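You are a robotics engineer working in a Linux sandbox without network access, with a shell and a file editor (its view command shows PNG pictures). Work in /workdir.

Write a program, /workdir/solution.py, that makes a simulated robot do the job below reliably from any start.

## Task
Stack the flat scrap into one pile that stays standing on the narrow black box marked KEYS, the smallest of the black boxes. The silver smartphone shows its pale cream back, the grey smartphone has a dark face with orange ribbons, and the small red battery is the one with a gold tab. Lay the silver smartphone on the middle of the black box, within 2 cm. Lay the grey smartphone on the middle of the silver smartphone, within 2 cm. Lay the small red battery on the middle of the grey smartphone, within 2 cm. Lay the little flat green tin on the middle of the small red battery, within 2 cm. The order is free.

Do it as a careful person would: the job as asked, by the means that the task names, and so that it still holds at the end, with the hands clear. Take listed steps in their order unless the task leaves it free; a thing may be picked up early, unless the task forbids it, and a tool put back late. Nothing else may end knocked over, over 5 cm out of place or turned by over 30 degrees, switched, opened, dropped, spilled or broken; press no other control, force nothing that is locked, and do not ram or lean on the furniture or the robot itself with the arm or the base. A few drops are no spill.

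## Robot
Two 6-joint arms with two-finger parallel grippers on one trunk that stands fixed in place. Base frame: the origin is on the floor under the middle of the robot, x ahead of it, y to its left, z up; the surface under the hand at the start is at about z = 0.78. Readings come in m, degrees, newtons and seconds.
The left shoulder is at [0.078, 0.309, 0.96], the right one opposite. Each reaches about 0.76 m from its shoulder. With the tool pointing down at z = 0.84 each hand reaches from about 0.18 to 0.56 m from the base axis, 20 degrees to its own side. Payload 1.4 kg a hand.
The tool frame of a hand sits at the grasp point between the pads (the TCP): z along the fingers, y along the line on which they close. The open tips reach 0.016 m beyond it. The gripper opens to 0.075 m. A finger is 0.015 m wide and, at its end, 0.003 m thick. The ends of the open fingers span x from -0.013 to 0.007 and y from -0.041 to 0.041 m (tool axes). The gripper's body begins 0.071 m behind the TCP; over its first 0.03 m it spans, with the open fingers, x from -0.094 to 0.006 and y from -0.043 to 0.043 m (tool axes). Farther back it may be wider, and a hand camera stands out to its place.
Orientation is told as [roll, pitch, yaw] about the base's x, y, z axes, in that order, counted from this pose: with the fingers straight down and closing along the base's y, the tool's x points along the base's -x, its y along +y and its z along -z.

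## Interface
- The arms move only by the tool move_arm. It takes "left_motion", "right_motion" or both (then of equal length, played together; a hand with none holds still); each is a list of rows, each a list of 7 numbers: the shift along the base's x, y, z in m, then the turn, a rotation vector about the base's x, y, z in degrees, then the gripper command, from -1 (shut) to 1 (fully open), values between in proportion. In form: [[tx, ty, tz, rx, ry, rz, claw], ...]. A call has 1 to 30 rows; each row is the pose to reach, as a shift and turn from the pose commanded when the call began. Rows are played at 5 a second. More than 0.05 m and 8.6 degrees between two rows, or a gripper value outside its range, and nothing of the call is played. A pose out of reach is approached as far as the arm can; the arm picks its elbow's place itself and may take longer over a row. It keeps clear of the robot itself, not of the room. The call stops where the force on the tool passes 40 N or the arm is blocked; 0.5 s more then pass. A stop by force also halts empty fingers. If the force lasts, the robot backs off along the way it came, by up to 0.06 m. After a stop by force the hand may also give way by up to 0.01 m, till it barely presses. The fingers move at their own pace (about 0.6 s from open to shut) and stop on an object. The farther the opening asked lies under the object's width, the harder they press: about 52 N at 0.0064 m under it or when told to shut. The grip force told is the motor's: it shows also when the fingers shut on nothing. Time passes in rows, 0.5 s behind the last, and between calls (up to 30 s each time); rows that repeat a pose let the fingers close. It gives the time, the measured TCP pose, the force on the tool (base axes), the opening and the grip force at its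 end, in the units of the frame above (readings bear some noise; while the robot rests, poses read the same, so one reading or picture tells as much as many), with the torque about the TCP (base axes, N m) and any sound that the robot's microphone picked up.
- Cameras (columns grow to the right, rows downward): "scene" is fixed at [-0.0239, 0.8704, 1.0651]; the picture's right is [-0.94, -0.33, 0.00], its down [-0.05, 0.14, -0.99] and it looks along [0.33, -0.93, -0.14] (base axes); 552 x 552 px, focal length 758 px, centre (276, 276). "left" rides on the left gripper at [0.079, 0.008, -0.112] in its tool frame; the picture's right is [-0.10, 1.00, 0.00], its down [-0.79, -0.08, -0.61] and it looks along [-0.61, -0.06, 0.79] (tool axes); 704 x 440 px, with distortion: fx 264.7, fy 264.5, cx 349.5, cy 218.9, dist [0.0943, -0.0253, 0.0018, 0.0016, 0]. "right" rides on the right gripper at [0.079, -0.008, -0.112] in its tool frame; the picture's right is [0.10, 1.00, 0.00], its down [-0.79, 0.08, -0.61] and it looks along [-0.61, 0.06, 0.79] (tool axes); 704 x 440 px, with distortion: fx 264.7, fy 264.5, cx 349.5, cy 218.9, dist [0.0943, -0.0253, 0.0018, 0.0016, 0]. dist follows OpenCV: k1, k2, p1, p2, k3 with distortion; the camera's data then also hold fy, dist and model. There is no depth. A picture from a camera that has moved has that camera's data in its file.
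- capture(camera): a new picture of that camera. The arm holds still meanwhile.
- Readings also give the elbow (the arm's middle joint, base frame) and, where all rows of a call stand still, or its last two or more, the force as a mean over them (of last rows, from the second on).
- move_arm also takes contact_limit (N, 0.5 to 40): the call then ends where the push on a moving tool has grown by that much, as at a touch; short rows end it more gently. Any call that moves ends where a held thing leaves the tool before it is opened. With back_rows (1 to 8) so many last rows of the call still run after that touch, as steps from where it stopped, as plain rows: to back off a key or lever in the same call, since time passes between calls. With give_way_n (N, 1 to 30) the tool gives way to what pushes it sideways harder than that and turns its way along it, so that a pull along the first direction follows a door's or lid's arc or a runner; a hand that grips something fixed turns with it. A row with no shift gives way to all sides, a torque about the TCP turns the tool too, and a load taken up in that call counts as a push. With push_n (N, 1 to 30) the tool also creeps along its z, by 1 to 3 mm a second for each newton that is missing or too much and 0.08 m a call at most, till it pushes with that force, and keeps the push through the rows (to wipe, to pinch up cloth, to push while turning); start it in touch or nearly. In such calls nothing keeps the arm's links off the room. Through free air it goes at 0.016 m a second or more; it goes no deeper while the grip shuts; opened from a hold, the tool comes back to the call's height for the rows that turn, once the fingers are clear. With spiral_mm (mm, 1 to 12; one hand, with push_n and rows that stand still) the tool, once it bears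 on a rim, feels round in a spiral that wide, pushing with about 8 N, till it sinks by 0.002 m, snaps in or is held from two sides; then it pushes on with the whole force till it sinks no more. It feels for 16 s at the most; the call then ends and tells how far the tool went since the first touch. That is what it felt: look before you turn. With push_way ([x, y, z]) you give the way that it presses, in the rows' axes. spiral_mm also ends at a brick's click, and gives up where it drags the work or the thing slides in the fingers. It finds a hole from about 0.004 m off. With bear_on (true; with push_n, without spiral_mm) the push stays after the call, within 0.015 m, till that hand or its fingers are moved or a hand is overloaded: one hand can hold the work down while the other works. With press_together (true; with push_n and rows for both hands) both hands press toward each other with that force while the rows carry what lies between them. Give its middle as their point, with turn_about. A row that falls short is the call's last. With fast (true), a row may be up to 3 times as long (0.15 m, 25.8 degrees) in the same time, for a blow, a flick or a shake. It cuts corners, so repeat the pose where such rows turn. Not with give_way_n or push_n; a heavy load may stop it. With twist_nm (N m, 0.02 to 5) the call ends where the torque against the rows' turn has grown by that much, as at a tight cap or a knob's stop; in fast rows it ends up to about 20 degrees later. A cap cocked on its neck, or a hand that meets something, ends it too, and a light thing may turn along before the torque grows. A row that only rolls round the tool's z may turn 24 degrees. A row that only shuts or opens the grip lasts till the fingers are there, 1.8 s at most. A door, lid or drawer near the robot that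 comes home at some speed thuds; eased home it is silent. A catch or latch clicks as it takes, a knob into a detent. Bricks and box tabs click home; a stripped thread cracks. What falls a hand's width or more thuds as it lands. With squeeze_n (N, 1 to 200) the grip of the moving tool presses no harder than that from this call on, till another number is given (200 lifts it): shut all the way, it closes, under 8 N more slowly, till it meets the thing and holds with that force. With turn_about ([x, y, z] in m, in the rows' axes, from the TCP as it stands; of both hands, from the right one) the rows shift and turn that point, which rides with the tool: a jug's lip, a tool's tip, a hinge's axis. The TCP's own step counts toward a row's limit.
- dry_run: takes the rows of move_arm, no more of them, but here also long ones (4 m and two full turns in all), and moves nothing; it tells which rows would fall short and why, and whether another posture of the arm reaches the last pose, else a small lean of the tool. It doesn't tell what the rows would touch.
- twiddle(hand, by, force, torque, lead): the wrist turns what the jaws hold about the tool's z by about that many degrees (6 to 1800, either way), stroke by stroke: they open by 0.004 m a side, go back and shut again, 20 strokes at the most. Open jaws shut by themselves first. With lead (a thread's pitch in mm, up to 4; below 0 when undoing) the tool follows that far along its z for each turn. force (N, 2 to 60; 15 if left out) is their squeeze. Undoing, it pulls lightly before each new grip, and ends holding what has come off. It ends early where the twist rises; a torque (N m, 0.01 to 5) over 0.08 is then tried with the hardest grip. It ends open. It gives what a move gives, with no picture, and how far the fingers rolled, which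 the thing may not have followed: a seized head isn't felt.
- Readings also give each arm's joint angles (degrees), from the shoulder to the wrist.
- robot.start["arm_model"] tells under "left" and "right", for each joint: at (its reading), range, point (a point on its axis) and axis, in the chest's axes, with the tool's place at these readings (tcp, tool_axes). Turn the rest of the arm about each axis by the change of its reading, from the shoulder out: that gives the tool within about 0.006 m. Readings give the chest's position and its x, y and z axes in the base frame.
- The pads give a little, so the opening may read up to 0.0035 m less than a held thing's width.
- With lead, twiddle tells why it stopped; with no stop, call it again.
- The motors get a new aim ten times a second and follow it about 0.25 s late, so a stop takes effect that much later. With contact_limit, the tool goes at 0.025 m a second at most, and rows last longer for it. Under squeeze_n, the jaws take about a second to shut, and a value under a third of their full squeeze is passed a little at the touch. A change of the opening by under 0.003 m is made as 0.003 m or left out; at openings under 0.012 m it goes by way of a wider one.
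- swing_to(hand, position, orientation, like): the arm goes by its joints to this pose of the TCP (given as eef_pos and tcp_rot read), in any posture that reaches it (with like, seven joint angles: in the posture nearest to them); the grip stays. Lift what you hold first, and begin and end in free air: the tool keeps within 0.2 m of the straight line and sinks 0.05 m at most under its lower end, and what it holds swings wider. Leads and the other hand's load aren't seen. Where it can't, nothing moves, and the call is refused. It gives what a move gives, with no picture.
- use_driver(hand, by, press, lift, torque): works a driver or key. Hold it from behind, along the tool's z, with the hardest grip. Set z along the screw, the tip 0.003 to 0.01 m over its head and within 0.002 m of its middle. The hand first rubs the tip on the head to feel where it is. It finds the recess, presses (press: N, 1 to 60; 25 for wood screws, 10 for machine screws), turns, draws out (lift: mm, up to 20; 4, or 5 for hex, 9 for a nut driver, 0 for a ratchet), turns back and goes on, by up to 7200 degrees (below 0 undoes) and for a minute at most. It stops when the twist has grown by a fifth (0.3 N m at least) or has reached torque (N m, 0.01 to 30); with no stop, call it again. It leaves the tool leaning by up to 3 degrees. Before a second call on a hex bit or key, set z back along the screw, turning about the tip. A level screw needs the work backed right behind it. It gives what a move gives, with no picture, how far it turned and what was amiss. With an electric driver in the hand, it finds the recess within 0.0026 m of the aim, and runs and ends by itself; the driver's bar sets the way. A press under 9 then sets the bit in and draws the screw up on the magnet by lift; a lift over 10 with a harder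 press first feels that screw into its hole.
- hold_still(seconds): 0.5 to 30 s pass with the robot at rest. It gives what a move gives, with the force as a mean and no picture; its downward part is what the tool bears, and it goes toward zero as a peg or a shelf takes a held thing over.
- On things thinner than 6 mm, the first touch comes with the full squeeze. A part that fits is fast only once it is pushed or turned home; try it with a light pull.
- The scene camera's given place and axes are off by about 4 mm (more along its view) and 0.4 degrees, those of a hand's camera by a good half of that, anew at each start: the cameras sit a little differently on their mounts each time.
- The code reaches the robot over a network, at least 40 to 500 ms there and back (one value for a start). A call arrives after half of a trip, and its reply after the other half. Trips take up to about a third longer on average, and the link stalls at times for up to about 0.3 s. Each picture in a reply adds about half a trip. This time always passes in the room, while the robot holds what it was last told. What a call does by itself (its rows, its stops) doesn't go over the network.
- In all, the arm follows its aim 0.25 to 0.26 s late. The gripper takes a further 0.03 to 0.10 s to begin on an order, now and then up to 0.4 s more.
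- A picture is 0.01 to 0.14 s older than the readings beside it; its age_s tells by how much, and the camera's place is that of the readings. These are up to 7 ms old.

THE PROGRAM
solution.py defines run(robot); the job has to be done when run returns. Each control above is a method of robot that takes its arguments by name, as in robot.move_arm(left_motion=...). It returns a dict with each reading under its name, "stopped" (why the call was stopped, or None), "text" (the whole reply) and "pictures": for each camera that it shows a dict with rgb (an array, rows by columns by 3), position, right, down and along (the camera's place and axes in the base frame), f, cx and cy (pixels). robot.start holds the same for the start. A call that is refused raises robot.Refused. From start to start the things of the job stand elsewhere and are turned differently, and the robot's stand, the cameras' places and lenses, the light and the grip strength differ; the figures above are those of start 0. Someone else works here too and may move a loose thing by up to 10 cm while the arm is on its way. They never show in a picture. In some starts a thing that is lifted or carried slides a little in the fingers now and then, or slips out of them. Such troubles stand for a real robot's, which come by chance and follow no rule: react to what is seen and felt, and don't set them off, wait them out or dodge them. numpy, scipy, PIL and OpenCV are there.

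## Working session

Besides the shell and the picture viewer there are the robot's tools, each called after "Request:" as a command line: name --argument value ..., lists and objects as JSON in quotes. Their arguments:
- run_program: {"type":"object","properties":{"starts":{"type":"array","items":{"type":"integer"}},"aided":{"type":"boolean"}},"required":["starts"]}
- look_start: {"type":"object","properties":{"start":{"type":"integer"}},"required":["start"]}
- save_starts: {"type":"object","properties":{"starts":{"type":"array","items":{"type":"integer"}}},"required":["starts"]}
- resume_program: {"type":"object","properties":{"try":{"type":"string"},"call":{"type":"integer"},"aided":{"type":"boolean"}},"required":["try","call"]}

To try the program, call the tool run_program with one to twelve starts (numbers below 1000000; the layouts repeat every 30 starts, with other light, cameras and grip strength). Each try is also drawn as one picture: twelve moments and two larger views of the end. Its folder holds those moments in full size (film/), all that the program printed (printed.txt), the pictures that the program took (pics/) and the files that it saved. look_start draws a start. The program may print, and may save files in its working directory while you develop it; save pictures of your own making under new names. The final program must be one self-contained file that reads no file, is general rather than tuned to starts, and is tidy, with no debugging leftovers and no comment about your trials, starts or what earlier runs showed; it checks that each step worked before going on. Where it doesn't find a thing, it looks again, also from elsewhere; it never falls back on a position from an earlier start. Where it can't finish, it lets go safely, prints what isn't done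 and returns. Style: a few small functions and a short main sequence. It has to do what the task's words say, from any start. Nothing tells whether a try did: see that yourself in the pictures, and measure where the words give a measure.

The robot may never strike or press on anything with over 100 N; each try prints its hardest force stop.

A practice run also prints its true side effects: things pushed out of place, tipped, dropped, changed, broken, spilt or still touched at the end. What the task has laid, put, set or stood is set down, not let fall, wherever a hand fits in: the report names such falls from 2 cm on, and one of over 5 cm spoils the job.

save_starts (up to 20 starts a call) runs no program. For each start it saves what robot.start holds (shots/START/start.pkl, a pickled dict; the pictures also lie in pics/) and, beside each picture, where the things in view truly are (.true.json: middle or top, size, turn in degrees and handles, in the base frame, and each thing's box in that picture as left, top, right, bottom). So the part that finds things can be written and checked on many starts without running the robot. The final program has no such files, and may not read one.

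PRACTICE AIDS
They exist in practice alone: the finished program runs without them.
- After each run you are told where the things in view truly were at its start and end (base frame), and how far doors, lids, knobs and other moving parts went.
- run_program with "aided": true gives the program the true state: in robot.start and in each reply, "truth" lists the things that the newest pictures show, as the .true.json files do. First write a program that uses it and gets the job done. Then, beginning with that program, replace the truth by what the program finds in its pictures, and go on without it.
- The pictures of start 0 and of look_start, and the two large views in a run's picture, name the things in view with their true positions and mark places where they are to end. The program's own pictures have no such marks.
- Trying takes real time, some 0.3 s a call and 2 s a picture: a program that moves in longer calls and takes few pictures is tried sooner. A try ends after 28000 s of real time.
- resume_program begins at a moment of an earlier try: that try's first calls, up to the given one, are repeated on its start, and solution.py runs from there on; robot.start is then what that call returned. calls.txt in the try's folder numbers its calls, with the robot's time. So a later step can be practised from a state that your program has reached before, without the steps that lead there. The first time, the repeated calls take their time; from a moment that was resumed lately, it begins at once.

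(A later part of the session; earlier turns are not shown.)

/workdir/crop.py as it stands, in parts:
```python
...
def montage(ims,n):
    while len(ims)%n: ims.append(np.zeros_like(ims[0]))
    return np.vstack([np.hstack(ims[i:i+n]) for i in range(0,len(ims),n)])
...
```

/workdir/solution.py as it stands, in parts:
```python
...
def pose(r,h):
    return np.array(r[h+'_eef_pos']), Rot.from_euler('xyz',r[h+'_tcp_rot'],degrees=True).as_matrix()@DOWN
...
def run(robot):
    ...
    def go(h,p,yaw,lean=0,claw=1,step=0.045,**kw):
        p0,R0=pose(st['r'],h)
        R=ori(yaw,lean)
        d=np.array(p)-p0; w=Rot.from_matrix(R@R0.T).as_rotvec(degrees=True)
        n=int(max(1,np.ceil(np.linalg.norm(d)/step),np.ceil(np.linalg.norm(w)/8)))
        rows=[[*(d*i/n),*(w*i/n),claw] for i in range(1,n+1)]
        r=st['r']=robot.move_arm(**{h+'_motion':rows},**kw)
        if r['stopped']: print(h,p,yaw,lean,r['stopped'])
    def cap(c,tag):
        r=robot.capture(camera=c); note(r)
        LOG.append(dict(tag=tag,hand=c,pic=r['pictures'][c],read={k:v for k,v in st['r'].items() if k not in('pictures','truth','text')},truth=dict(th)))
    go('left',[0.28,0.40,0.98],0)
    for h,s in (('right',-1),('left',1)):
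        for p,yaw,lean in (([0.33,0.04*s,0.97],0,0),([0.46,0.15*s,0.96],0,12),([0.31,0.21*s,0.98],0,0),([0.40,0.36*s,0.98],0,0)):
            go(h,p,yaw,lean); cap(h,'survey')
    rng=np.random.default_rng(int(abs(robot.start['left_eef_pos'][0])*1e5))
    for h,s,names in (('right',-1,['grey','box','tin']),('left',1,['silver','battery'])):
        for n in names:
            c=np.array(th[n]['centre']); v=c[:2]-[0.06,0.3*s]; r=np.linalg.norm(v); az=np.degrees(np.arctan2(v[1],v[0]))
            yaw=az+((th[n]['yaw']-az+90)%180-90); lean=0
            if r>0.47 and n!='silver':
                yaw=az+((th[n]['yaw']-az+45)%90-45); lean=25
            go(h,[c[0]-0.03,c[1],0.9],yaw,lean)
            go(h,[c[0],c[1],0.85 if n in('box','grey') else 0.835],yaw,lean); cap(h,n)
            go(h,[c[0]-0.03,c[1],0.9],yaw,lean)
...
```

View /workdir/viz/a.png

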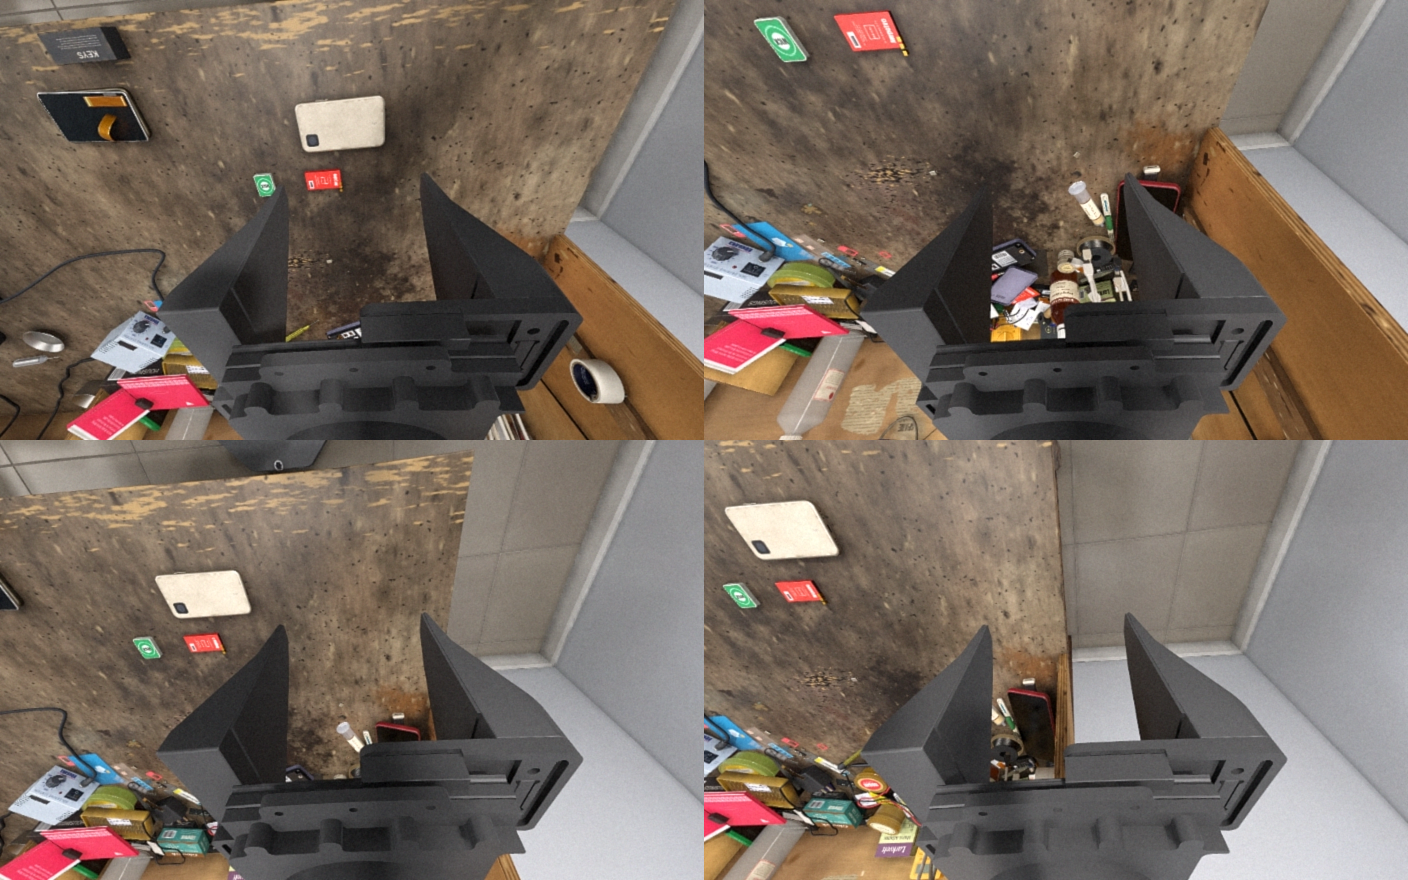

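```bash
cd /workdir; cat > loc.py <<'E'
import numpy as np, cv2, pickle, time, sys
from scipy.spatial.transform import Rotation as Rot
from scipy.optimize import least_squares
DOWN=np.diag([-1.,1,-1]); TABLE=0.78
def frame(p,R=np.eye(3)):
    T=np.eye(4); T[:3,:3]=R; T[:3,3]=p; return T
def apply(T,P): return P@T[:3,:3].T+T[:3,3]
def nudge(T,e): return frame(T[:3,3]+e[:3],Rot.from_rotvec(e[3:]).as_matrix()@T[:3,:3])
def offset(A,B): return np.r_[A[:3,3]-B[:3,3],Rot.from_matrix(A[:3,:3]@B[:3,:3].T).as_rotvec()]
X0,Y0,CELL,NX,NY=0.15,-0.55,0.001,600,1050
GRID=np.dstack(np.meshgrid(X0+CELL*np.arange(NX),Y0+CELL*np.arange(NY),[0.],indexing='ij')).astype(np.float32)
class View:
    def __init__(s,pic,tool,opening):
        s.rgb=pic['rgb']; s.K=np.array([[pic['f'],0,pic['cx']],[0,pic['fy'],pic['cy']],[0,0,1]]); s.dist=np.array(pic['dist'],float)
        s.read=frame(pic['position'],Rot.from_matrix(np.array([pic['right'],pic['down'],pic['along']]).T).as_matrix())
        s.pose=s.read.copy(); s.tool=tool
        s.free=np.full(s.rgb.shape[:2],255,np.uint8); s.free[285:]=0
        for side in(-1,1):
            w=opening/2
            pts=np.array([[x,side*y,z] for x,y,z in [(0.007,w-0.002,0.018),(-0.005,w-0.002,0.018),(0.007,w+0.005,0.018),(0.008,w+0.012,-0.015),(0.008,w+0.04,-0.06),(0.008,w-0.002,-0.06),(-0.09,w-0.002,-0.06),(-0.03,w-0.002,-0.005)]])
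            s.hide(apply(tool,pts))
    def hide(s,pts):
        hull=cv2.convexHull(s.project(pts).round().astype(np.int32))
        cv2.fillConvexPoly(s.free,hull,0); cv2.polylines(s.free,[hull],True,0,9)
    def project(s,P):
        c=(P-s.pose[:3,3].astype(P.dtype))@s.pose[:3,:3].astype(P.dtype)
        z=np.maximum(c[...,2],1e-3); x,y=c[...,0]/z,c[...,1]/z
        r2=np.minimum(x*x+y*y,2.6); k1,k2,p1,p2=map(float,s.dist[:4]); g=1+r2*(k1+k2*r2)
        u=x*g+2*p1*x*y+p2*(r2+2*x*x); v=y*g+p1*(r2+2*y*y)+2*p2*x*y
        return np.stack([u*float(s.K[0,0])+float(s.K[0,2]),v*float(s.K[1,1])+float(s.K[1,2])],-1)
    def ortho(s,z=TABLE):
        uv=s.project(GRID+np.float32([0,0,z]))
        return cv2.remap(s.rgb,uv,None,cv2.INTER_CUBIC),cv2.remap(s.free,uv,None,cv2.INTER_NEAREST)>0
    def rays(s,xy):
        return (np.c_[xy,np.full(len(xy),TABLE)]-s.pose[:3,3])@s.pose[:3,:3]
def ground(T,rays):
    d=rays@T[:3,:3].T
    return T[:2,3]+d[:,:2]*((TABLE-T[2,3])/d[:,2:])
def load(path):
    out=[]
    for l in pickle.load(open(path,'rb')):
        r,h=l['read'],l['hand']
        tool=frame(r[h+'_eef_pos'],Rot.from_euler('xyz',r[h+'_tcp_rot'],degrees=True).as_matrix()@DOWN)
        v=View(l['pic'],tool,r[h+'_opening']); v.tag=l['tag']; v.hand=h; v.truth=l['truth']; v.r=r; out.append(v)
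    return out
def texture(v):
    im,ok=v.ortho()
    g=np.log(cv2.cvtColor(im,cv2.COLOR_RGB2GRAY).astype(np.float32)+8); m=ok.astype(np.float32)
    hp=(g-cv2.GaussianBlur(g*m,None,8)/np.maximum(cv2.GaussianBlur(m,None,8),1e-3))*m
    return np.clip(128+400*hp,0,255).astype(np.uint8),ok
SIFT=cv2.SIFT_create(2500,contrastThreshold=0.02,enable_precise_upscale=True)
def features(v):
    g,ok=texture(v)
    ok=cv2.erode(ok.astype(np.uint8),np.ones((7,7),np.uint8))
    kp=SIFT.detect(g,ok)
    kp=list({k.pt:k for k in kp}.values())
    for k in kp: k.angle=0
    kp,d=SIFT.compute(g,kp)
    xy=np.array([k.pt[::-1] for k in kp])*CELL+[X0,Y0]
    v.feat=v.rays(xy); v.desc=d
def match(a,b):
    m=[p for p,q in cv2.BFMatcher().knnMatch(a.desc,b.desc,2) if p.distance<0.8*q.distance]
    ra=a.feat[[p.queryIdx for p in m]]; rb=b.feat[[p.trainIdx for p in m]]
    pa,pb=ground(a.pose,ra),ground(b.pose,rb)
    near=np.linalg.norm(pa-pb,axis=1)<0.09
    if near.sum()<12: return None
    H,inl=cv2.findHomography(pa[near],pb[near],cv2.RANSAC,0.0015)
    inl=inl.ravel()>0
    return (ra[near][inl],rb[near][inl]) if inl.sum()>=12 else None
def align(free,fixed=(),verbose=False):
    for v in free: features(v)
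    al=list(free)+list(fixed)
    pairs=[(i,j,m) for i,a in enumerate(free) for j,b in enumerate(al) if j>i and (m:=match(a,b))]
    sig=np.array([.004]*3+[.07]*3)
    def res(e):
        e=e.reshape(-1,6); T=[nudge(v.read,x) for v,x in zip(free,e)]+[v.pose for v in fixed]
        out=[(e/sig).ravel()]
        for i,j,(ra,rb) in pairs:
            s=(T[i][2,3]+T[j][2,3]-2*TABLE)/2
            out.append(((ground(T[i],ra)-ground(T[j],rb))/s/0.003).ravel())
        return np.concatenate(out)
    r=least_squares(res,np.concatenate([offset(v.pose,v.read) for v in free]),loss='soft_l1',x_scale=np.tile(sig,len(free)),max_nfev=30)
    for v,x in zip(free,r.x.reshape(-1,6)): v.pose=nudge(v.read,x)
    if verbose: print([(i,j,len(m[0])) for i,j,m in pairs],'rms',np.sqrt(np.mean(r.fun[6*len(free):]**2)).round(2))
if __name__=='__main__':
    np.set_printoptions(precision=1,suppress=True,linewidth=200)
    for s in sys.argv[1:]:
        V=load(f'runs/{s}/log.pkl'); S=[v for v in V if v.tag=='survey']
        t=time.time(); align(S); print(time.time()-t); align(S,verbose=True)
        for v in V:
            if v.tag!='survey': align([v],S); e=offset(v.pose,v.read); align([v],S,True); print('    chg',(offset(v.pose,v.read)-e)*[1e3,1e3,1e3,57.3,57.3,57.3])
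            Tt=v.pose@np.linalg.inv(v.read)@v.tool
            print(v.hand,v.tag,'cam',offset(v.pose,v.read)*[1e3,1e3,1e3,57.3,57.3,57.3],'tcp',offset(Tt,v.tool)[:3]*1e3)
        acc=np.zeros((NX,NY,3)); w=np.zeros((NX,NY,1))+1e-9
        for v in S:
            im,ok=v.ortho(); k=ok[...,None]/np.linalg.norm(GRID+[0,0,TABLE]-v.pose[:3,3],axis=2,keepdims=True)**6
            acc+=im*k; w+=k
        cv2.imwrite(f'viz/mos_{s}.png',(acc/w).astype(np.uint8)[::-1,::-1,::-1])
E
python3 loc.py 005_start3 005_start1
```

```text
3.7458577156066895
[(0, 1, 311), (0, 2, 709), (0, 3, 569), (0, 4, 563), (0, 5, 129), (0, 6, 474), (0, 7, 294), (1, 2, 206), (1, 3, 632), (1, 4, 289), (1, 5, 472), (1, 6, 234), (1, 7, 362), (2, 3, 581), (2, 4, 318), (2, 5, 106), (2, 6, 370), (2, 7, 175), (3, 4, 346), (3, 5, 224), (3, 6, 226), (3, 7, 201), (4, 5, 169), (4, 6, 410), (4, 7, 301), (5, 6, 201), (5, 7, 417), (6, 7, 303)] rms 0.46
right survey cam [ 1.1 -4.5  0.  -0.5  2.8 -0.6] tcp [-4.4 -6.3 -3.7]
right survey cam [-2.8 -2.3  0.1  0.9  3.  -0. ] tcp [-7.8 -0.8 -5. ]
right survey cam [-0.2 -0.5  0.5  1.1  2.6 -0.4] tcp [-5.3  1.1 -2.8]
right survey cam [-0.6  2.7 -1.3  2.7  1.7 -0.5] tcp [-3.9  7.3 -3.2]
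left survey cam [5.3 4.2 0.2 0.8 3.1 1.1] tcp [-0.7  7.3 -4.1]
left survey cam [-0.9  3.7  1.2 -0.6  3.4  0.7] tcp [-6.6  3.9 -4.7]
left survey cam [ 1.2 -0.4  1.4 -0.9  3.   0.9] tcp [-4.8 -0.9 -2.6]
left survey cam [-1.5 -2.3  0.8 -2.6  2.5  1.1] tcp [-6.4 -6.  -2.2]
[(0, 1, 128), (0, 2, 117), (0, 3, 179), (0, 4, 135), (0, 5, 87), (0, 6, 80), (0, 7, 126), (0, 8, 49)] rms 0.49
    chg [ 0.1 -0.1 -0.   0.   0.   0. ]
right grey cam [-1.3 -4.  -5.9  0.7  2.9 -0.3] tcp [-6.4 -2.6 -4.5]
[(0, 1, 124), (0, 2, 98), (0, 3, 152), (0, 4, 144), (0, 5, 91), (0, 6, 57), (0, 7, 138), (0, 8, 65)] rms 0.5
    chg [ 0. -0. -0.  0. -0.  0.]
right box cam [-0.1 -5.8 -4.1 -0.2  2.9 -0.3] tcp [-5.2 -6.2 -3.9]
[(0, 1, 198), (0, 2, 246), (0, 3, 172), (0, 4, 248), (0, 5, 178), (0, 6, 60), (0, 7, 207), (0, 8, 141)] rms 0.56
    chg [-0.1  0.  -0.  -0.  -0.   0. ]
right tin cam [-0.6 -4.3  1.6  0.   2.9 -0.4] tcp [-6.4 -4.8 -2.2]
[(0, 1, 88), (0, 2, 99), (0, 3, 76), (0, 4, 91), (0, 5, 108), (0, 6, 108), (0, 7, 69), (0, 8, 143)] rms 0.64
    chg [ 0.1  0.  -0.  -0.   0.  -0. ]
left silver cam [ 0.3  5.6 -3.9  1.2  3.4  0.9] tcp [-5.2  7.9 -5.1]
[(0, 1, 104), (0, 2, 74), (0, 3, 75), (0, 4, 55), (0, 5, 108), (0, 6, 135), (0, 7, 76), (0, 8, 135)] rms 0.69
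    chg [ 0.1 -0.1  0.   0.   0.  -0. ]
left battery cam [ 0.2  6.6 -4.7  1.1  3.5  0.9] tcp [-5.6  8.5 -5.6]
4.746737241744995
[(0, 1, 313), (0, 2, 606), (0, 3, 564), (0, 4, 843), (0, 5, 181), (0, 6, 485), (0, 7, 429), (1, 2, 198), (1, 3, 462), (1, 4, 396), (1, 5, 520), (1, 6, 220), (1, 7, 310), (2, 3, 526), (2, 4, 486), (2, 5, 125), (2, 6, 400), (2, 7, 259), (3, 4, 572), (3, 5, 248), (3, 6, 248), (3, 7, 181), (4, 5, 241), (4, 6, 551), (4, 7, 565), (5, 6, 272), (5, 7, 511), (6, 7, 416)] rms 0.43
right survey cam [-2.4  2.8 -4.3 -0.7 -0.7  0.9] tcp [-1.1  2.7 -3.4]
right survey cam [-0.6  2.9 -2.1 -0.7 -0.2  0.9] tcp [-0.4  3.4 -1.9]
right survey cam [-2.2  1.1 -2.4 -0.7 -0.5  1.1] tcp [-1.3  1.3 -1.7]
right survey cam [ 0.4 -0.9 -1.6 -0.3 -0.2  1. ] tcp [ 0.7 -0.2 -1.4]
left survey cam [ 3.3 -1.   3.5  2.2  1.9  4. ] tcp [-0.3  8.9  0.8]
left survey cam [ 0.8 -0.3  4.7  0.4  2.7  3.8] tcp [-3.7  6.9  0. ]
left survey cam [ 0.3 -1.9  6.1  1.   2.5  3.9] tcp [-4.6  5.3  2.7]
left survey cam [ 0.5 -2.   6.5 -0.9  2.4  3.9] tcp [-3.9  1.5  3.4]
[(0, 1, 106), (0, 2, 121), (0, 3, 115), (0, 4, 134), (0, 5, 109), (0, 6, 133), (0, 7, 121), (0, 8, 65)] rms 0.57
    chg [-0.  0.  0. -0. -0. -0.]
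right grey cam [-2.   2.3 -1.5 -0.7 -0.5  1.1] tcp [-2.4  0.9 -2.5]
[(0, 1, 104), (0, 2, 433), (0, 3, 163), (0, 4, 238), (0, 5, 177), (0, 6, 402), (0, 7, 273), (0, 8, 309)] rms 0.67
    chg [ 0.  0.  0. -0. -0. -0.]
right box cam [-0.4  3.1 -4.1 -1.  -0.4  0.9] tcp [-0.2  3.8 -3.6]
[(0, 1, 87), (0, 2, 363), (0, 3, 55), (0, 4, 257), (0, 5, 118), (0, 6, 326), (0, 7, 102), (0, 8, 175)] rms 0.71
    chg [-0.  0.  0. -0.  0. -0.]
right tin cam [ 1.7  2.7 -2.2 -0.8 -0.   0.8] tcp [ 1.2  3.3 -2.6]
[(0, 1, 59), (0, 2, 66), (0, 3, 32), (0, 5, 89), (0, 6, 121), (0, 7, 126), (0, 8, 103)] rms 0.59
    chg [-0.1  0.1 -0.1 -0.  -0.   0. ]
left silver cam [-6.4 10.2  0.5  0.8  3.1  3.8] tcp [-7.3 11.3 -0.1]
[(0, 1, 40), (0, 2, 226), (0, 4, 77), (0, 5, 88), (0, 6, 306), (0, 7, 62), (0, 8, 222)] rms 0.75
    chg [ 0.  0.  0. -0.  0. -0.]
left battery cam [-0.3  0.6  0.6 -0.3  2.9  3.3] tcp [-3.8  7.  -5.4]
```

View /workdir/viz/mos_005_start3.png

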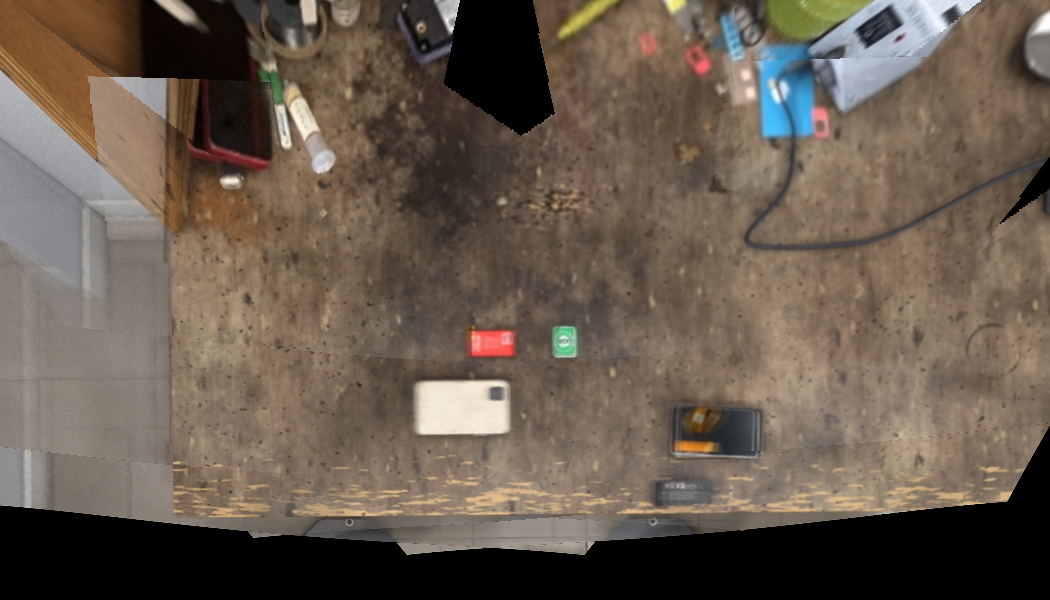

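```bash
cd /workdir; python3 - <<'E'
s=open('solution.py').read()
s=s.replace("(([0.33,0.04*s,0.97],0,0),([0.46,0.15*s,0.96],0,12),([0.31,0.21*s,0.98],0,0),([0.40,0.36*s,0.98],0,0))","(([0.32,0.05*s,0.97],0,0),([0.44,0.13*s,0.96],0,10),([0.30,0.24*s,0.98],0,0))")
s=s.replace("            go(h,p,yaw,lean); cap(h,'survey')\n","            go(h,p,yaw,lean); cap(h,'survey')\n        go(h,[0.28,0.42*s,0.98],0)\n")
open('solution.py','w').write(s)
E
```

```text
(no output)
```

Request:
run_program --starts '[4,5,9,12,13,14,20,24,27]' --aided true

```text
start 4: the program ran to its end; ended at 45 s after 37 calls; force stops 0; side effects: none; picture: runs/006_start4/film.png
truly, at the start (base frame, m): old smartphone middle [0.489, 0.2, 0.784], turned -90.0 degrees; spares box middle [0.411, -0.059, 0.79], turned 29.0 degrees; old smartphone middle [0.42, -0.17, 0.783], turned -90.0 degrees; small scrap battery middle [0.418, 0.041, 0.782], turned -90.0 degrees; solder wick tin middle [0.496, -0.197, 0.783], turned 144.0 degrees; phone display middle [0.42, -0.168, 0.795], turned -93.0 degrees; iron cord middle [0.652, -0.302, 0.786]; charging socket middle [0.655, 0.045, 0.781], turned -80.0 degrees
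truly, at the end (base frame, m): old smartphone middle [0.489, 0.2, 0.784], turned -90.0 degrees; spares box middle [0.411, -0.059, 0.79], turned 29.0 degrees; old smartphone middle [0.42, -0.17, 0.783], turned -90.0 degrees; small scrap battery middle [0.418, 0.041, 0.782], turned -90.0 degrees; solder wick tin middle [0.496, -0.197, 0.783], turned 144.0 degrees; phone display middle [0.42, -0.168, 0.795], turned -93.0 degrees; iron cord middle [0.652, -0.302, 0.786]; soldering iron middle [0.665, -0.574, 0.811], turned 0.0 degrees
truly, parts that move: station heat knob turns from -120 (shut) to 120 (open) degrees: -120 at the start, -120 to -120 on the way, -120 at the end; station power switch turns from -10 (shut) to 10 (open) degrees: -10 at the start, -10 to -10 on the way, -10 at the end

start 5: the program ran to its end; ended at 55 s after 37 calls; force stops 0; side effects: none; picture: runs/006_start5/film.png
truly, at the start (base frame, m): old smartphone middle [0.429, 0.175, 0.784], turned -90.0 degrees; spares box middle [0.495, -0.107, 0.79], turned -35.0 degrees; old smartphone middle [0.37, -0.22, 0.783], turned -90.0 degrees; small scrap battery middle [0.472, 0.021, 0.782], turned -90.0 degrees; solder wick tin middle [0.437, -0.169, 0.783], turned 145.0 degrees; phone display middle [0.37, -0.218, 0.795], turned -93.0 degrees; masking tape roll middle [0.668, 0.299, 0.928], turned 0.0 degrees; iron cord middle [0.602, -0.352, 0.786]; card reader middle [0.651, 0.268, 0.784], turned -178.0 degrees; charging socket middle [0.605, -0.005, 0.781], turned -80.0 degrees
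truly, at the end (base frame, m): old smartphone middle [0.429, 0.175, 0.784], turned -90.0 degrees; spares box middle [0.495, -0.107, 0.79], turned -35.0 degrees; old smartphone middle [0.37, -0.22, 0.783], turned -90.0 degrees; small scrap battery middle [0.472, 0.021, 0.782], turned -90.0 degrees; solder wick tin middle [0.437, -0.169, 0.783], turned 145.0 degrees; phone display middle [0.37, -0.218, 0.795], turned -93.0 degrees; iron cord middle [0.602, -0.352, 0.786]; masking tape roll middle [0.668, 0.299, 0.928], turned 0.0 degrees; soldering iron middle [0.615, -0.624, 0.811], turned 0.0 degrees; charging socket middle [0.595, 0.176, 0.781], turned -40.0 degrees; card reader middle [0.651, 0.268, 0.784], turned -178.0 degrees; iron rest middle [0.615, -0.615, 0.8], turned -90.0 degrees
truly, parts that move: station heat knob turns from -120 (shut) to 120 (open) degrees: -120 at the start, -120 to -120 on the way, -120 at the end; station power switch turns from -10 (shut) to 10 (open) degrees: -10 at the start, -10 to -10 on the way, -10 at the end

start 9: the program ran to its end; ended at 51 s after 37 calls; force stops 0; side effects: none; picture: runs/006_start9/film.png
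truly, at the start (base frame, m): old smartphone middle [0.48, 0.217, 0.784], turned -90.0 degrees; spares box middle [0.37, 0.028, 0.79], turned 61.0 degrees; old smartphone middle [0.37, -0.12, 0.783], turned -90.0 degrees; small scrap battery middle [0.495, 0.123, 0.782], turned -90.0 degrees; solder wick tin middle [0.465, -0.106, 0.783], turned -16.0 degrees; phone display middle [0.37, -0.118, 0.795], turned -93.0 degrees; masking tape roll middle [0.668, 0.399, 0.928], turned 0.0 degrees; card reader middle [0.651, 0.368, 0.784], turned -178.0 degrees; iron cord middle [0.602, -0.252, 0.786]
truly, at the end (base frame, m): old smartphone middle [0.48, 0.217, 0.784], turned -90.0 degrees; spares box middle [0.37, 0.028, 0.79], turned 61.0 degrees; old smartphone middle [0.37, -0.12, 0.783], turned -90.0 degrees; small scrap battery middle [0.495, 0.123, 0.782], turned -90.0 degrees; solder wick tin middle [0.465, -0.106, 0.783], turned -16.0 degrees; phone display middle [0.37, -0.118, 0.795], turned -93.0 degrees; soldering iron middle [0.615, -0.524, 0.811], turned 0.0 degrees; iron cord middle [0.602, -0.252, 0.786]; iron rest middle [0.615, -0.515, 0.8], turned -90.0 degrees; speaker board middle [0.575, -0.65, 0.781], turned -90.0 degrees; USB cable plug middle [0.689, 0.28, 0.863], turned -100.0 degrees
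truly, parts that move: station heat knob turns from -120 (shut) to 120 (open) degrees: -120 at the start, -120 to -120 on the way, -120 at the end; station power switch turns from -10 (shut) to 10 (open) degrees: -10 at the start, -10 to -10 on the way, -10 at the end

start 12: the program ran to its end; ended at 55 s after 37 calls; force stops 0; side effects: none; picture: runs/006_start12/film.png
truly, at the start (base frame, m): old smartphone middle [0.413, 0.11, 0.784], turned -90.0 degrees; spares box middle [0.449, -0.151, 0.79], turned -162.0 degrees; old smartphone middle [0.37, -0.22, 0.783], turned -90.0 degrees; small scrap battery middle [0.53, -0.02, 0.782], turned -90.0 degrees; solder wick tin middle [0.536, -0.205, 0.783], turned 155.0 degrees; phone display middle [0.37, -0.218, 0.795], turned -93.0 degrees; iron cord middle [0.602, -0.352, 0.786]; masking tape roll middle [0.668, 0.299, 0.928], turned 0.0 degrees; card reader middle [0.651, 0.268, 0.784], turned -178.0 degrees; SIM adapter middle [0.682, -0.327, 0.781], turned 4.0 degrees; station heat knob middle [0.699, -0.336, 0.807], turned to -120.0 degrees (shut -120.0, open 120.0); USB cable plug middle [0.668, 0.178, 0.898], turned -92.0 degrees
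truly, at the end (base frame, m): old smartphone middle [0.413, 0.11, 0.784], turned -90.0 degrees; spares box middle [0.449, -0.151, 0.79], turned -162.0 degrees; old smartphone middle [0.37, -0.22, 0.783], turned -90.0 degrees; small scrap battery middle [0.53, -0.02, 0.782], turned -90.0 degrees; solder wick tin middle [0.536, -0.205, 0.783], turned 155.0 degrees; phone display middle [0.37, -0.218, 0.795], turned -93.0 degrees; iron cord middle [0.602, -0.352, 0.786]; charging socket middle [0.595, 0.176, 0.781], turned -40.0 degrees; soldering iron middle [0.615, -0.624, 0.811], turned 0.0 degrees; card reader middle [0.651, 0.268, 0.784], turned -178.0 degrees; iron rest middle [0.615, -0.615, 0.8], turned -90.0 degrees
truly, parts that move: station heat knob turns from -120 (shut) to 120 (open) degrees: -120 at the start, -120 to -120 on the way, -120 at the end; station power switch turns from -10 (shut) to 10 (open) degrees: -10 at the start, -10 to -10 on the way, -10 at the end

start 13: the program ran to its end; ended at 46 s after 37 calls; force stops 0; side effects: none; picture: runs/006_start13/film.png
truly, at the start (base frame, m): old smartphone middle [0.572, 0.171, 0.784], turned -90.0 degrees; spares box middle [0.398, 0.012, 0.79], turned 170.0 degrees; old smartphone middle [0.42, -0.12, 0.783], turned -90.0 degrees; small scrap battery middle [0.433, 0.078, 0.782], turned -90.0 degrees; solder wick tin middle [0.552, 0.034, 0.783], turned -70.0 degrees; phone display middle [0.42, -0.118, 0.795], turned -93.0 degrees; iron cord middle [0.652, -0.252, 0.786]
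truly, at the end (base frame, m): old smartphone middle [0.572, 0.171, 0.784], turned -90.0 degrees; spares box middle [0.398, 0.012, 0.79], turned 170.0 degrees; old smartphone middle [0.42, -0.12, 0.783], turned -90.0 degrees; small scrap battery middle [0.433, 0.078, 0.782], turned -90.0 degrees; solder wick tin middle [0.552, 0.034, 0.783], turned -70.0 degrees; phone display middle [0.42, -0.118, 0.795], turned -93.0 degrees; iron cord middle [0.652, -0.252, 0.786]
truly, parts that move: station heat knob turns from -120 (shut) to 120 (open) degrees: -120 at the start, -120 to -120 on the way, -120 at the end; station power switch turns from -10 (shut) to 10 (open) degrees: -10 at the start, -10 to -10 on the way, -10 at the end

start 14: the program ran to its end; ended at 45 s after 37 calls; force stops 0; side effects: none; picture: runs/006_start14/film.png
truly, at the start (base frame, m): old smartphone middle [0.434, 0.23, 0.784], turned -90.0 degrees; spares box middle [0.282, -0.038, 0.79], turned -66.0 degrees; old smartphone middle [0.32, -0.17, 0.783], turned -90.0 degrees; small scrap battery middle [0.473, 0.016, 0.782], turned -90.0 degrees; solder wick tin middle [0.399, -0.254, 0.783], turned -27.0 degrees; phone display middle [0.32, -0.168, 0.795], turned -93.0 degrees; masking tape roll middle [0.618, 0.349, 0.928], turned 0.0 degrees; iron cord middle [0.552, -0.302, 0.786]; card reader middle [0.601, 0.318, 0.784], turned -178.0 degrees; charging socket middle [0.555, 0.045, 0.781], turned -80.0 degrees; USB cable plug middle [0.618, 0.228, 0.898], turned -92.0 degrees; SIM adapter middle [0.632, -0.277, 0.781], turned 4.0 degrees; USB cable plug middle [0.639, 0.23, 0.863], turned -100.0 degrees; station heat knob middle [0.649, -0.286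, 0.807], turned to -120.0 degrees (shut -120.0, open 120.0); USB cable middle [0.62, 0.232, 1.118]; flux syringe middle [0.628, 0.242, 0.789], turned -155.0 degrees
truly, at the end (base frame, m): old smartphone middle [0.434, 0.23, 0.784], turned -90.0 degrees; spares box middle [0.282, -0.038, 0.79], turned -66.0 degrees; old smartphone middle [0.32, -0.17, 0.783], turned -90.0 degrees; small scrap battery middle [0.473, 0.016, 0.782], turned -90.0 degrees; solder wick tin middle [0.399, -0.254, 0.783], turned -27.0 degrees; phone display middle [0.32, -0.168, 0.795], turned -93.0 degrees; iron cord middle [0.552, -0.302, 0.786]; soldering iron middle [0.565, -0.574, 0.811], turned 0.0 degrees; charging socket middle [0.545, 0.226, 0.781], turned -40.0 degrees; card reader middle [0.601, 0.318, 0.784], turned -178.0 degrees; iron rest middle [0.565, -0.565, 0.8], turned -90.0 degrees; USB cable plug middle [0.618, 0.228, 0.898], turned -92.0 degrees; USB cable middle [0.62, 0.232, 1.118]; USB cable middle [0.639, 0.238, 1.101]; USB cable plug middle [0.639, 0.23, 0.863], turned -100.0 degrees; flux syringe middle [0.628, 0.242, 0.789], turned -155.0 degrees
truly, parts that move: station heat knob turns from -120 (shut) to 120 (open) degrees: -120 at the start, -120 to -120 on the way, -120 at the end; station power switch turns from -10 (shut) to 10 (open) degrees: -10 at the start, -10 to -10 on the way, -10 at the end

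start 20: the program ran to its end; ended at 67 s after 37 calls; force stops 0; side effects: none; picture: runs/006_start20/film.png
truly, at the start (base frame, m): old smartphone middle [0.376, 0.078, 0.784], turned -90.0 degrees; spares box middle [0.417, -0.128, 0.79], turned -89.0 degrees; old smartphone middle [0.32, -0.22, 0.783], turned -90.0 degrees; small scrap battery middle [0.455, -0.068, 0.782], turned -90.0 degrees; solder wick tin middle [0.46, -0.284, 0.783], turned 101.0 degrees; phone display middle [0.32, -0.218, 0.795], turned -93.0 degrees; masking tape roll middle [0.618, 0.299, 0.928], turned 0.0 degrees; card reader middle [0.601, 0.268, 0.784], turned -178.0 degrees; iron cord middle [0.552, -0.352, 0.786]; USB cable plug middle [0.618, 0.178, 0.898], turned -92.0 degrees; USB cable plug middle [0.639, 0.18, 0.863], turned -100.0 degrees; USB cable middle [0.62, 0.182, 1.118]; flux syringe middle [0.628, 0.192, 0.789], turned -155.0 degrees; USB cable middle [0.639, 0.188, 1.101]; smartphone middle [0.67, 0.267, 0.796], turned 2.0 degrees; USB cable plug middle [0.681, 0.224, 0.848], turned -92.0 degrees
truly, at the end (base frame, m): old smartphone middle [0.376, 0.078, 0.784], turned -90.0 degrees; spares box middle [0.417, -0.128, 0.79], turned -89.0 degrees; old smartphone middle [0.32, -0.22, 0.783], turned -90.0 degrees; small scrap battery middle [0.455, -0.068, 0.782], turned -90.0 degrees; solder wick tin middle [0.46, -0.284, 0.783], turned 101.0 degrees; phone display middle [0.32, -0.218, 0.795], turned -93.0 degrees; iron cord middle [0.552, -0.352, 0.786]; soldering iron middle [0.565, -0.624, 0.811], turned 0.0 degrees; card reader middle [0.601, 0.268, 0.784], turned -178.0 degrees; charging socket middle [0.545, 0.176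, 0.781], turned -40.0 degrees; iron rest middle [0.565, -0.615, 0.8], turned -90.0 degrees; station heat knob middle [0.649, -0.336, 0.807], turned to -120.0 degrees (shut -120.0, open 120.0); SIM adapter middle [0.632, -0.327, 0.781], turned 4.0 degrees; USB cable plug middle [0.618, 0.178, 0.898], turned -92.0 degrees; USB cable middle [0.62, 0.182, 1.118]; USB cable middle [0.639, 0.188, 1.101]
truly, parts that move: station heat knob turns from -120 (shut) to 120 (open) degrees: -120 at the start, -120 to -120 on the way, -120 at the end; station power switch turns from -10 (shut) to 10 (open) degrees: -10 at the start, -10 to -10 on the way, -10 at the end

start 24: the program ran to its end; ended at 57 s after 37 calls; force stops 0; side effects: none; picture: runs/006_start24/film.png
truly, at the start (base frame, m): old smartphone middle [0.382, 0.125, 0.784], turned -90.0 degrees; spares box middle [0.283, -0.069, 0.79], turned -141.0 degrees; old smartphone middle [0.32, -0.17, 0.783], turned -90.0 degrees; small scrap battery middle [0.456, 0.128, 0.782], turned -90.0 degrees; solder wick tin middle [0.425, -0.14, 0.783], turned 28.0 degrees; phone display middle [0.32, -0.168, 0.795], turned -93.0 degrees; iron cord middle [0.552, -0.302, 0.786]; charging socket middle [0.545, 0.226, 0.781], turned -40.0 degrees; charging socket middle [0.555, 0.045, 0.781], turned -80.0 degrees; USB cable plug middle [0.618, 0.228, 0.898], turned -92.0 degrees; SIM adapter middle [0.632, -0.277, 0.781], turned 4.0 degrees; station heat knob middle [0.649, -0.286, 0.807], turned to -120.0 degrees (shut -120.0, open 120.0); USB cable plug middle [0.639, 0.23, 0.863], turned -100.0 degrees; USB cable middle [0.62, 0.232, 1.118]; plastic card middle [0.665, -0.244, 0.78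], turned -178.0 degrees; flux syringe middle [0.628, 0.242, 0.789], turned -155.0 degrees
truly, at the end (base frame, m): old smartphone middle [0.382, 0.125, 0.784], turned -90.0 degrees; spares box middle [0.329, -0.031, 0.79], turned -141.0 degrees; old smartphone middle [0.32, -0.17, 0.783], turned -90.0 degrees; small scrap battery middle [0.456, 0.128, 0.782], turned -90.0 degrees; solder wick tin middle [0.425, -0.14, 0.783], turned 28.0 degrees; phone display middle [0.32, -0.168, 0.795], turned -93.0 degrees; iron cord middle [0.552, -0.302, 0.786]; soldering iron middle [0.565, -0.574, 0.811], turned 0.0 degrees; iron rest middle [0.565, -0.565, 0.8], turned -90.0 degrees; USB cable middle [0.639, 0.238, 1.101]; USB cable plug middle [0.639, 0.23, 0.863], turned -100.0 degrees; station heat knob middle [0.649, -0.286, 0.807], turned to -120.0 degrees (shut -120.0, open 120.0); SIM adapter middle [0.632, -0.277, 0.781], turned 4.0 degrees; flux syringe middle [0.628, 0.242, 0.789], turned -155.0 degrees; USB cable middle [0.662, 0.234, 1.096]; speaker board middle [0.525, -0.7, 0.781], turned -90.0 degrees
truly, parts that move: station heat knob turns from -120 (shut) to 120 (open) degrees: -120 at the start, -120 to -120 on the way, -120 at the end; station power switch turns from -10 (shut) to 10 (open) degrees: -10 at the start, -10 to -10 on the way, -10 at the end

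start 27: the program ran to its end; ended at 51 s after 37 calls; force stops 0; side effects: none; picture: runs/006_start27/film.png
truly, at the start (base frame, m): old smartphone middle [0.493, 0.093, 0.784], turned -90.0 degrees; spares box middle [0.312, -0.157, 0.79], turned 81.0 degrees; old smartphone middle [0.37, -0.17, 0.783], turned -90.0 degrees; small scrap battery middle [0.435, -0.007, 0.782], turned -90.0 degrees; solder wick tin middle [0.413, -0.06, 0.783], turned 4.0 degrees; phone display middle [0.37, -0.168, 0.795], turned -93.0 degrees; iron cord middle [0.602, -0.302, 0.786]; masking tape roll middle [0.668, 0.349, 0.928], turned 0.0 degrees; SIM adapter middle [0.682, -0.277, 0.781], turned 4.0 degrees; station heat knob middle [0.699, -0.286, 0.807], turned to -120.0 degrees (shut -120.0, open 120.0); card reader middle [0.651, 0.318, 0.784], turned -178.0 degrees; plastic card middle [0.715, -0.244, 0.78], turned -178.0 degrees; sticker film middle [0.728, -0.197, 0.781], turned -166.0 degrees; station power switch middle [0.735, -0.27, 0.813], turned to -10.0 degrees (shut -10.0, open 10.0); USB cable plug middle [0.668, 0.228, 0.898], turned -92.0 degrees; SIM adapter middle [0.746, -0.154, 0.78], turned -147.0 degrees
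truly, at the end (base frame, m): old smartphone middle [0.493, 0.093, 0.784], turned -90.0 degrees; spares box middle [0.312, -0.157, 0.79], turned 81.0 degrees; old smartphone middle [0.37, -0.17, 0.783], turned -90.0 degrees; small scrap battery middle [0.435, -0.007, 0.782], turned -90.0 degrees; solder wick tin middle [0.413, -0.06, 0.783], turned 4.0 degrees; phone display middle [0.37, -0.168, 0.795], turned -93.0 degrees; iron cord middle [0.602, -0.302, 0.786]; masking tape roll middle [0.668, 0.349, 0.928], turned 0.0 degrees; soldering iron middle [0.615, -0.574, 0.811], turned 0.0 degrees; charging socket middle [0.595, 0.226, 0.781], turned -40.0 degrees; iron rest middle [0.615, -0.565, 0.8], turned -90.0 degrees; card reader middle [0.651, 0.318, 0.784], turned -178.0 degrees; USB cable plug middle [0.668, 0.228, 0.898], turned -92.0 degrees; USB cable middle [0.67, 0.232, 1.118]
truly, parts that move: station heat knob turns from -120 (shut) to 120 (open) degrees: -120 at the start, -120 to -120 on the way, -120 at the end; station power switch turns from -10 (shut) to 10 (open) degrees: -10 at the start, -10 to -10 on the way, -10 at the end
```

```bash
cd /workdir; cat > prep.py <<'E'
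from loc import *
import glob
from multiprocessing import Pool
def one(d):
    cv2.setNumThreads(1)
    V=load(d+'/log.pkl'); S=[v for v in V if v.tag=='survey']
    align(S)
    for v in V:
        if v.tag!='survey': align([v],S)
    pickle.dump(V,open(d+'/views.pkl','wb'))
if __name__=='__main__':
    with Pool(2) as p: p.map(one,sorted(glob.glob('runs/00[56]_*')))
E
time python3 prep.py; cat > crops.py <<'E'
from loc import *
from crop import montage
import glob
H={'box':.02,'silver':.008,'grey':.0105,'battery':.005,'tin':.006}
D=[(d,pickle.load(open(d+'/views.pkl','rb'))) for d in sorted(glob.glob('runs/00[56]_*'))]
for n in H:
    rows=[]
    for d,V in D:
        row=[]
        for v in V:
            t=v.truth[n]; c=np.array([*t['centre'][:2],TABLE+H[n]]); uv=v.project(c).round().astype(int)
            if not(0<=uv[0]<704 and 0<=uv[1]<440 and v.free[uv[1],uv[0]]): continue
            a=np.radians(t['yaw']); R=Rot.from_euler('z',a).as_matrix()
            g=np.dstack(np.meshgrid(np.arange(-64,64)*.001,np.arange(-45,45)*.001,[0.]))@R.T+c
            row.append(cv2.remap(v.rgb,v.project(g).astype(np.float32),None,cv2.INTER_CUBIC))
        row=(row+[np.zeros_like(row[0])]*10)[:10]
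        rows.append(np.hstack(row))
    cv2.imwrite(f'viz/c_{n}.png',np.vstack(rows)[...,::-1])
E
python3 crops.py
```

```text
real	0m47.237s
user	1m30.456s
sys	0m0.622s
```

View /workdir/viz/c_box.png

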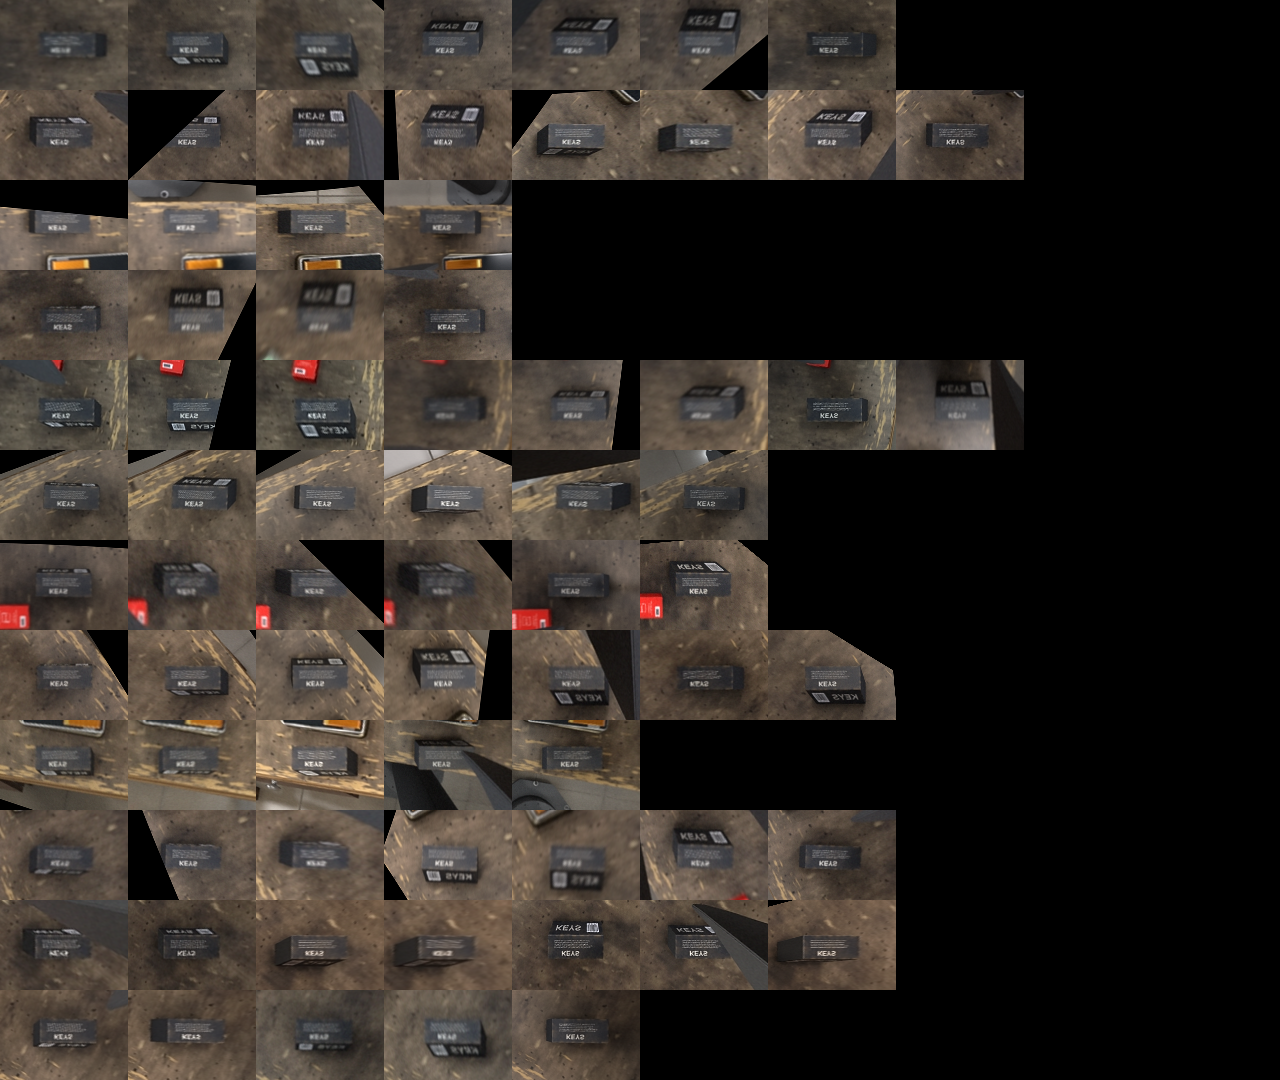

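View /workdir/viz/c_grey.png

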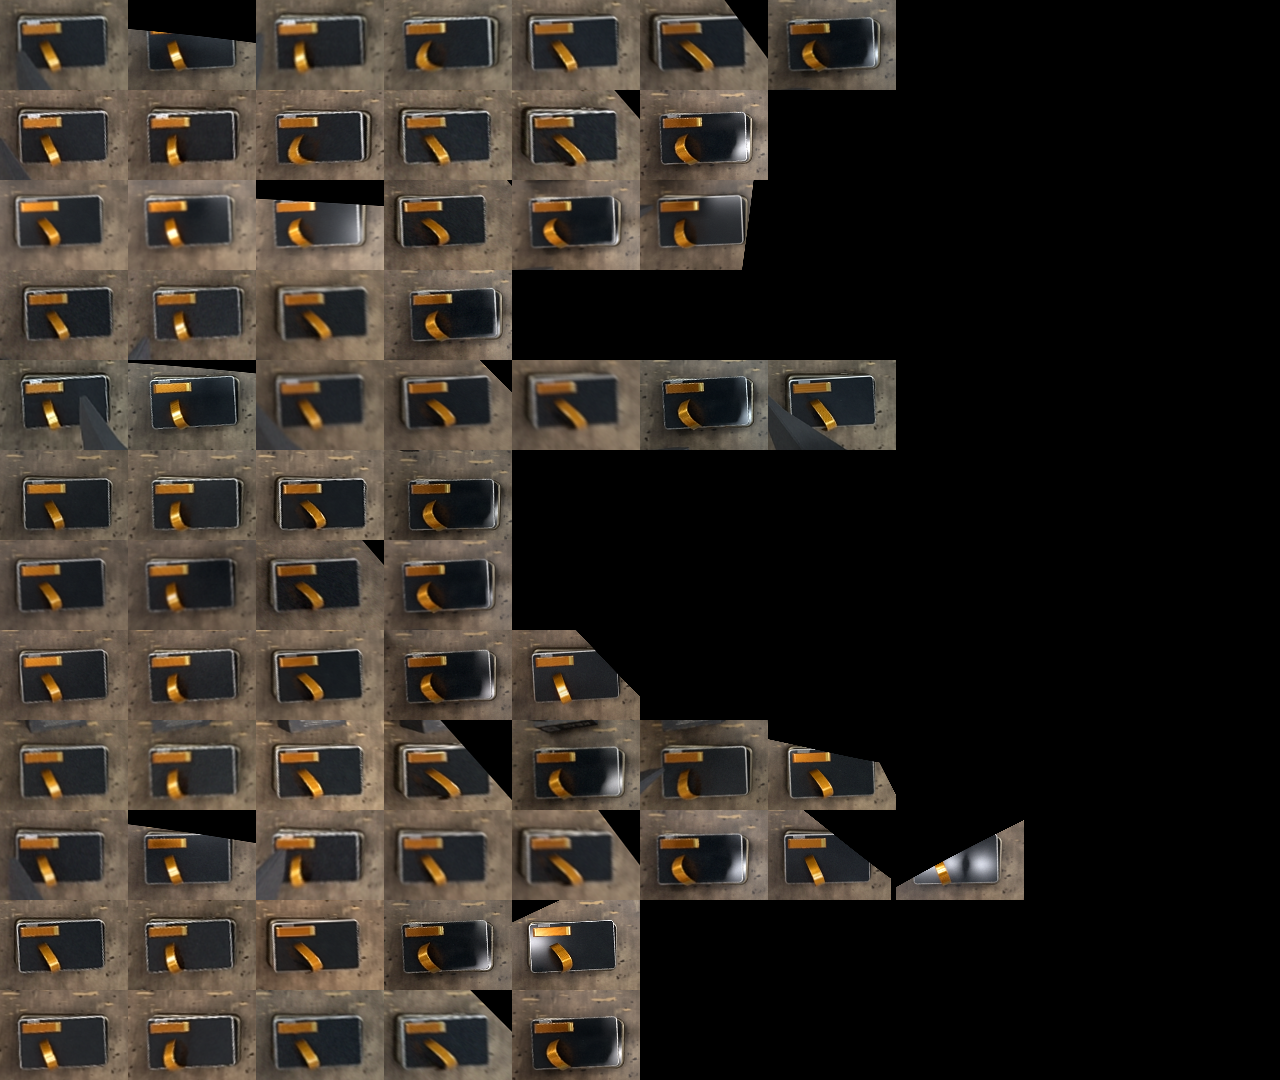

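```bash
cd /workdir; cat > crops2.py <<'E'
from loc import *
from crop import montage
import glob
H={'box':.02,'silver':.008,'grey':.0105,'battery':.005,'tin':.006}
ims=[]
for d in ['runs/005_start2','runs/006_start27']:
  V=pickle.load(open(d+'/views.pkl','rb'))
  for n in H:
    v=[v for v in V if v.tag==n][0]
    t=v.truth[n]; c=np.array([*t['centre'][:2],TABLE+H[n]])
    a=np.radians(t['yaw']); R=Rot.from_euler('z',a).as_matrix()
    g=np.dstack(np.meshgrid(np.arange(-220,220)*.00025,-np.arange(-140,140)*.00025,[0.]))@R.T+c
    im=cv2.remap(v.rgb,v.project(g).astype(np.float32),None,cv2.INTER_CUBIC)
    for k in range(-5,6):
        cv2.line(im,(220+40*k,0),(220+40*k,6),(255,255,0)); cv2.line(im,(0,140+40*k),(6,140+40*k),(255,255,0))
    ims.append(im)
    print(n,np.median(im[120:160,200:240].reshape(-1,3),0),np.median(im[:20].reshape(-1,3),0))
cv2.imwrite('viz/a.png',montage(ims,3)[...,::-1])
E
python3 crops2.py
```

```text
box [69. 66. 67.] [75. 64. 55.]
silver [176. 168. 154.] [58. 52. 47.]
grey [16. 20. 25.] [80. 66. 55.]
battery [224.   60.5  53. ] [74. 62. 52.]
tin [ 93. 143. 107.] [97. 81. 66.]
box [72. 68. 64.] [107. 102.  93.]
silver [224. 204. 178.] [46. 40. 35.]
grey [12. 15. 19.] [64. 56. 43.]
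battery [251.  59.  49.] [65. 55. 47.]
tin [106. 178. 135.] [111.  85.  70.]
```

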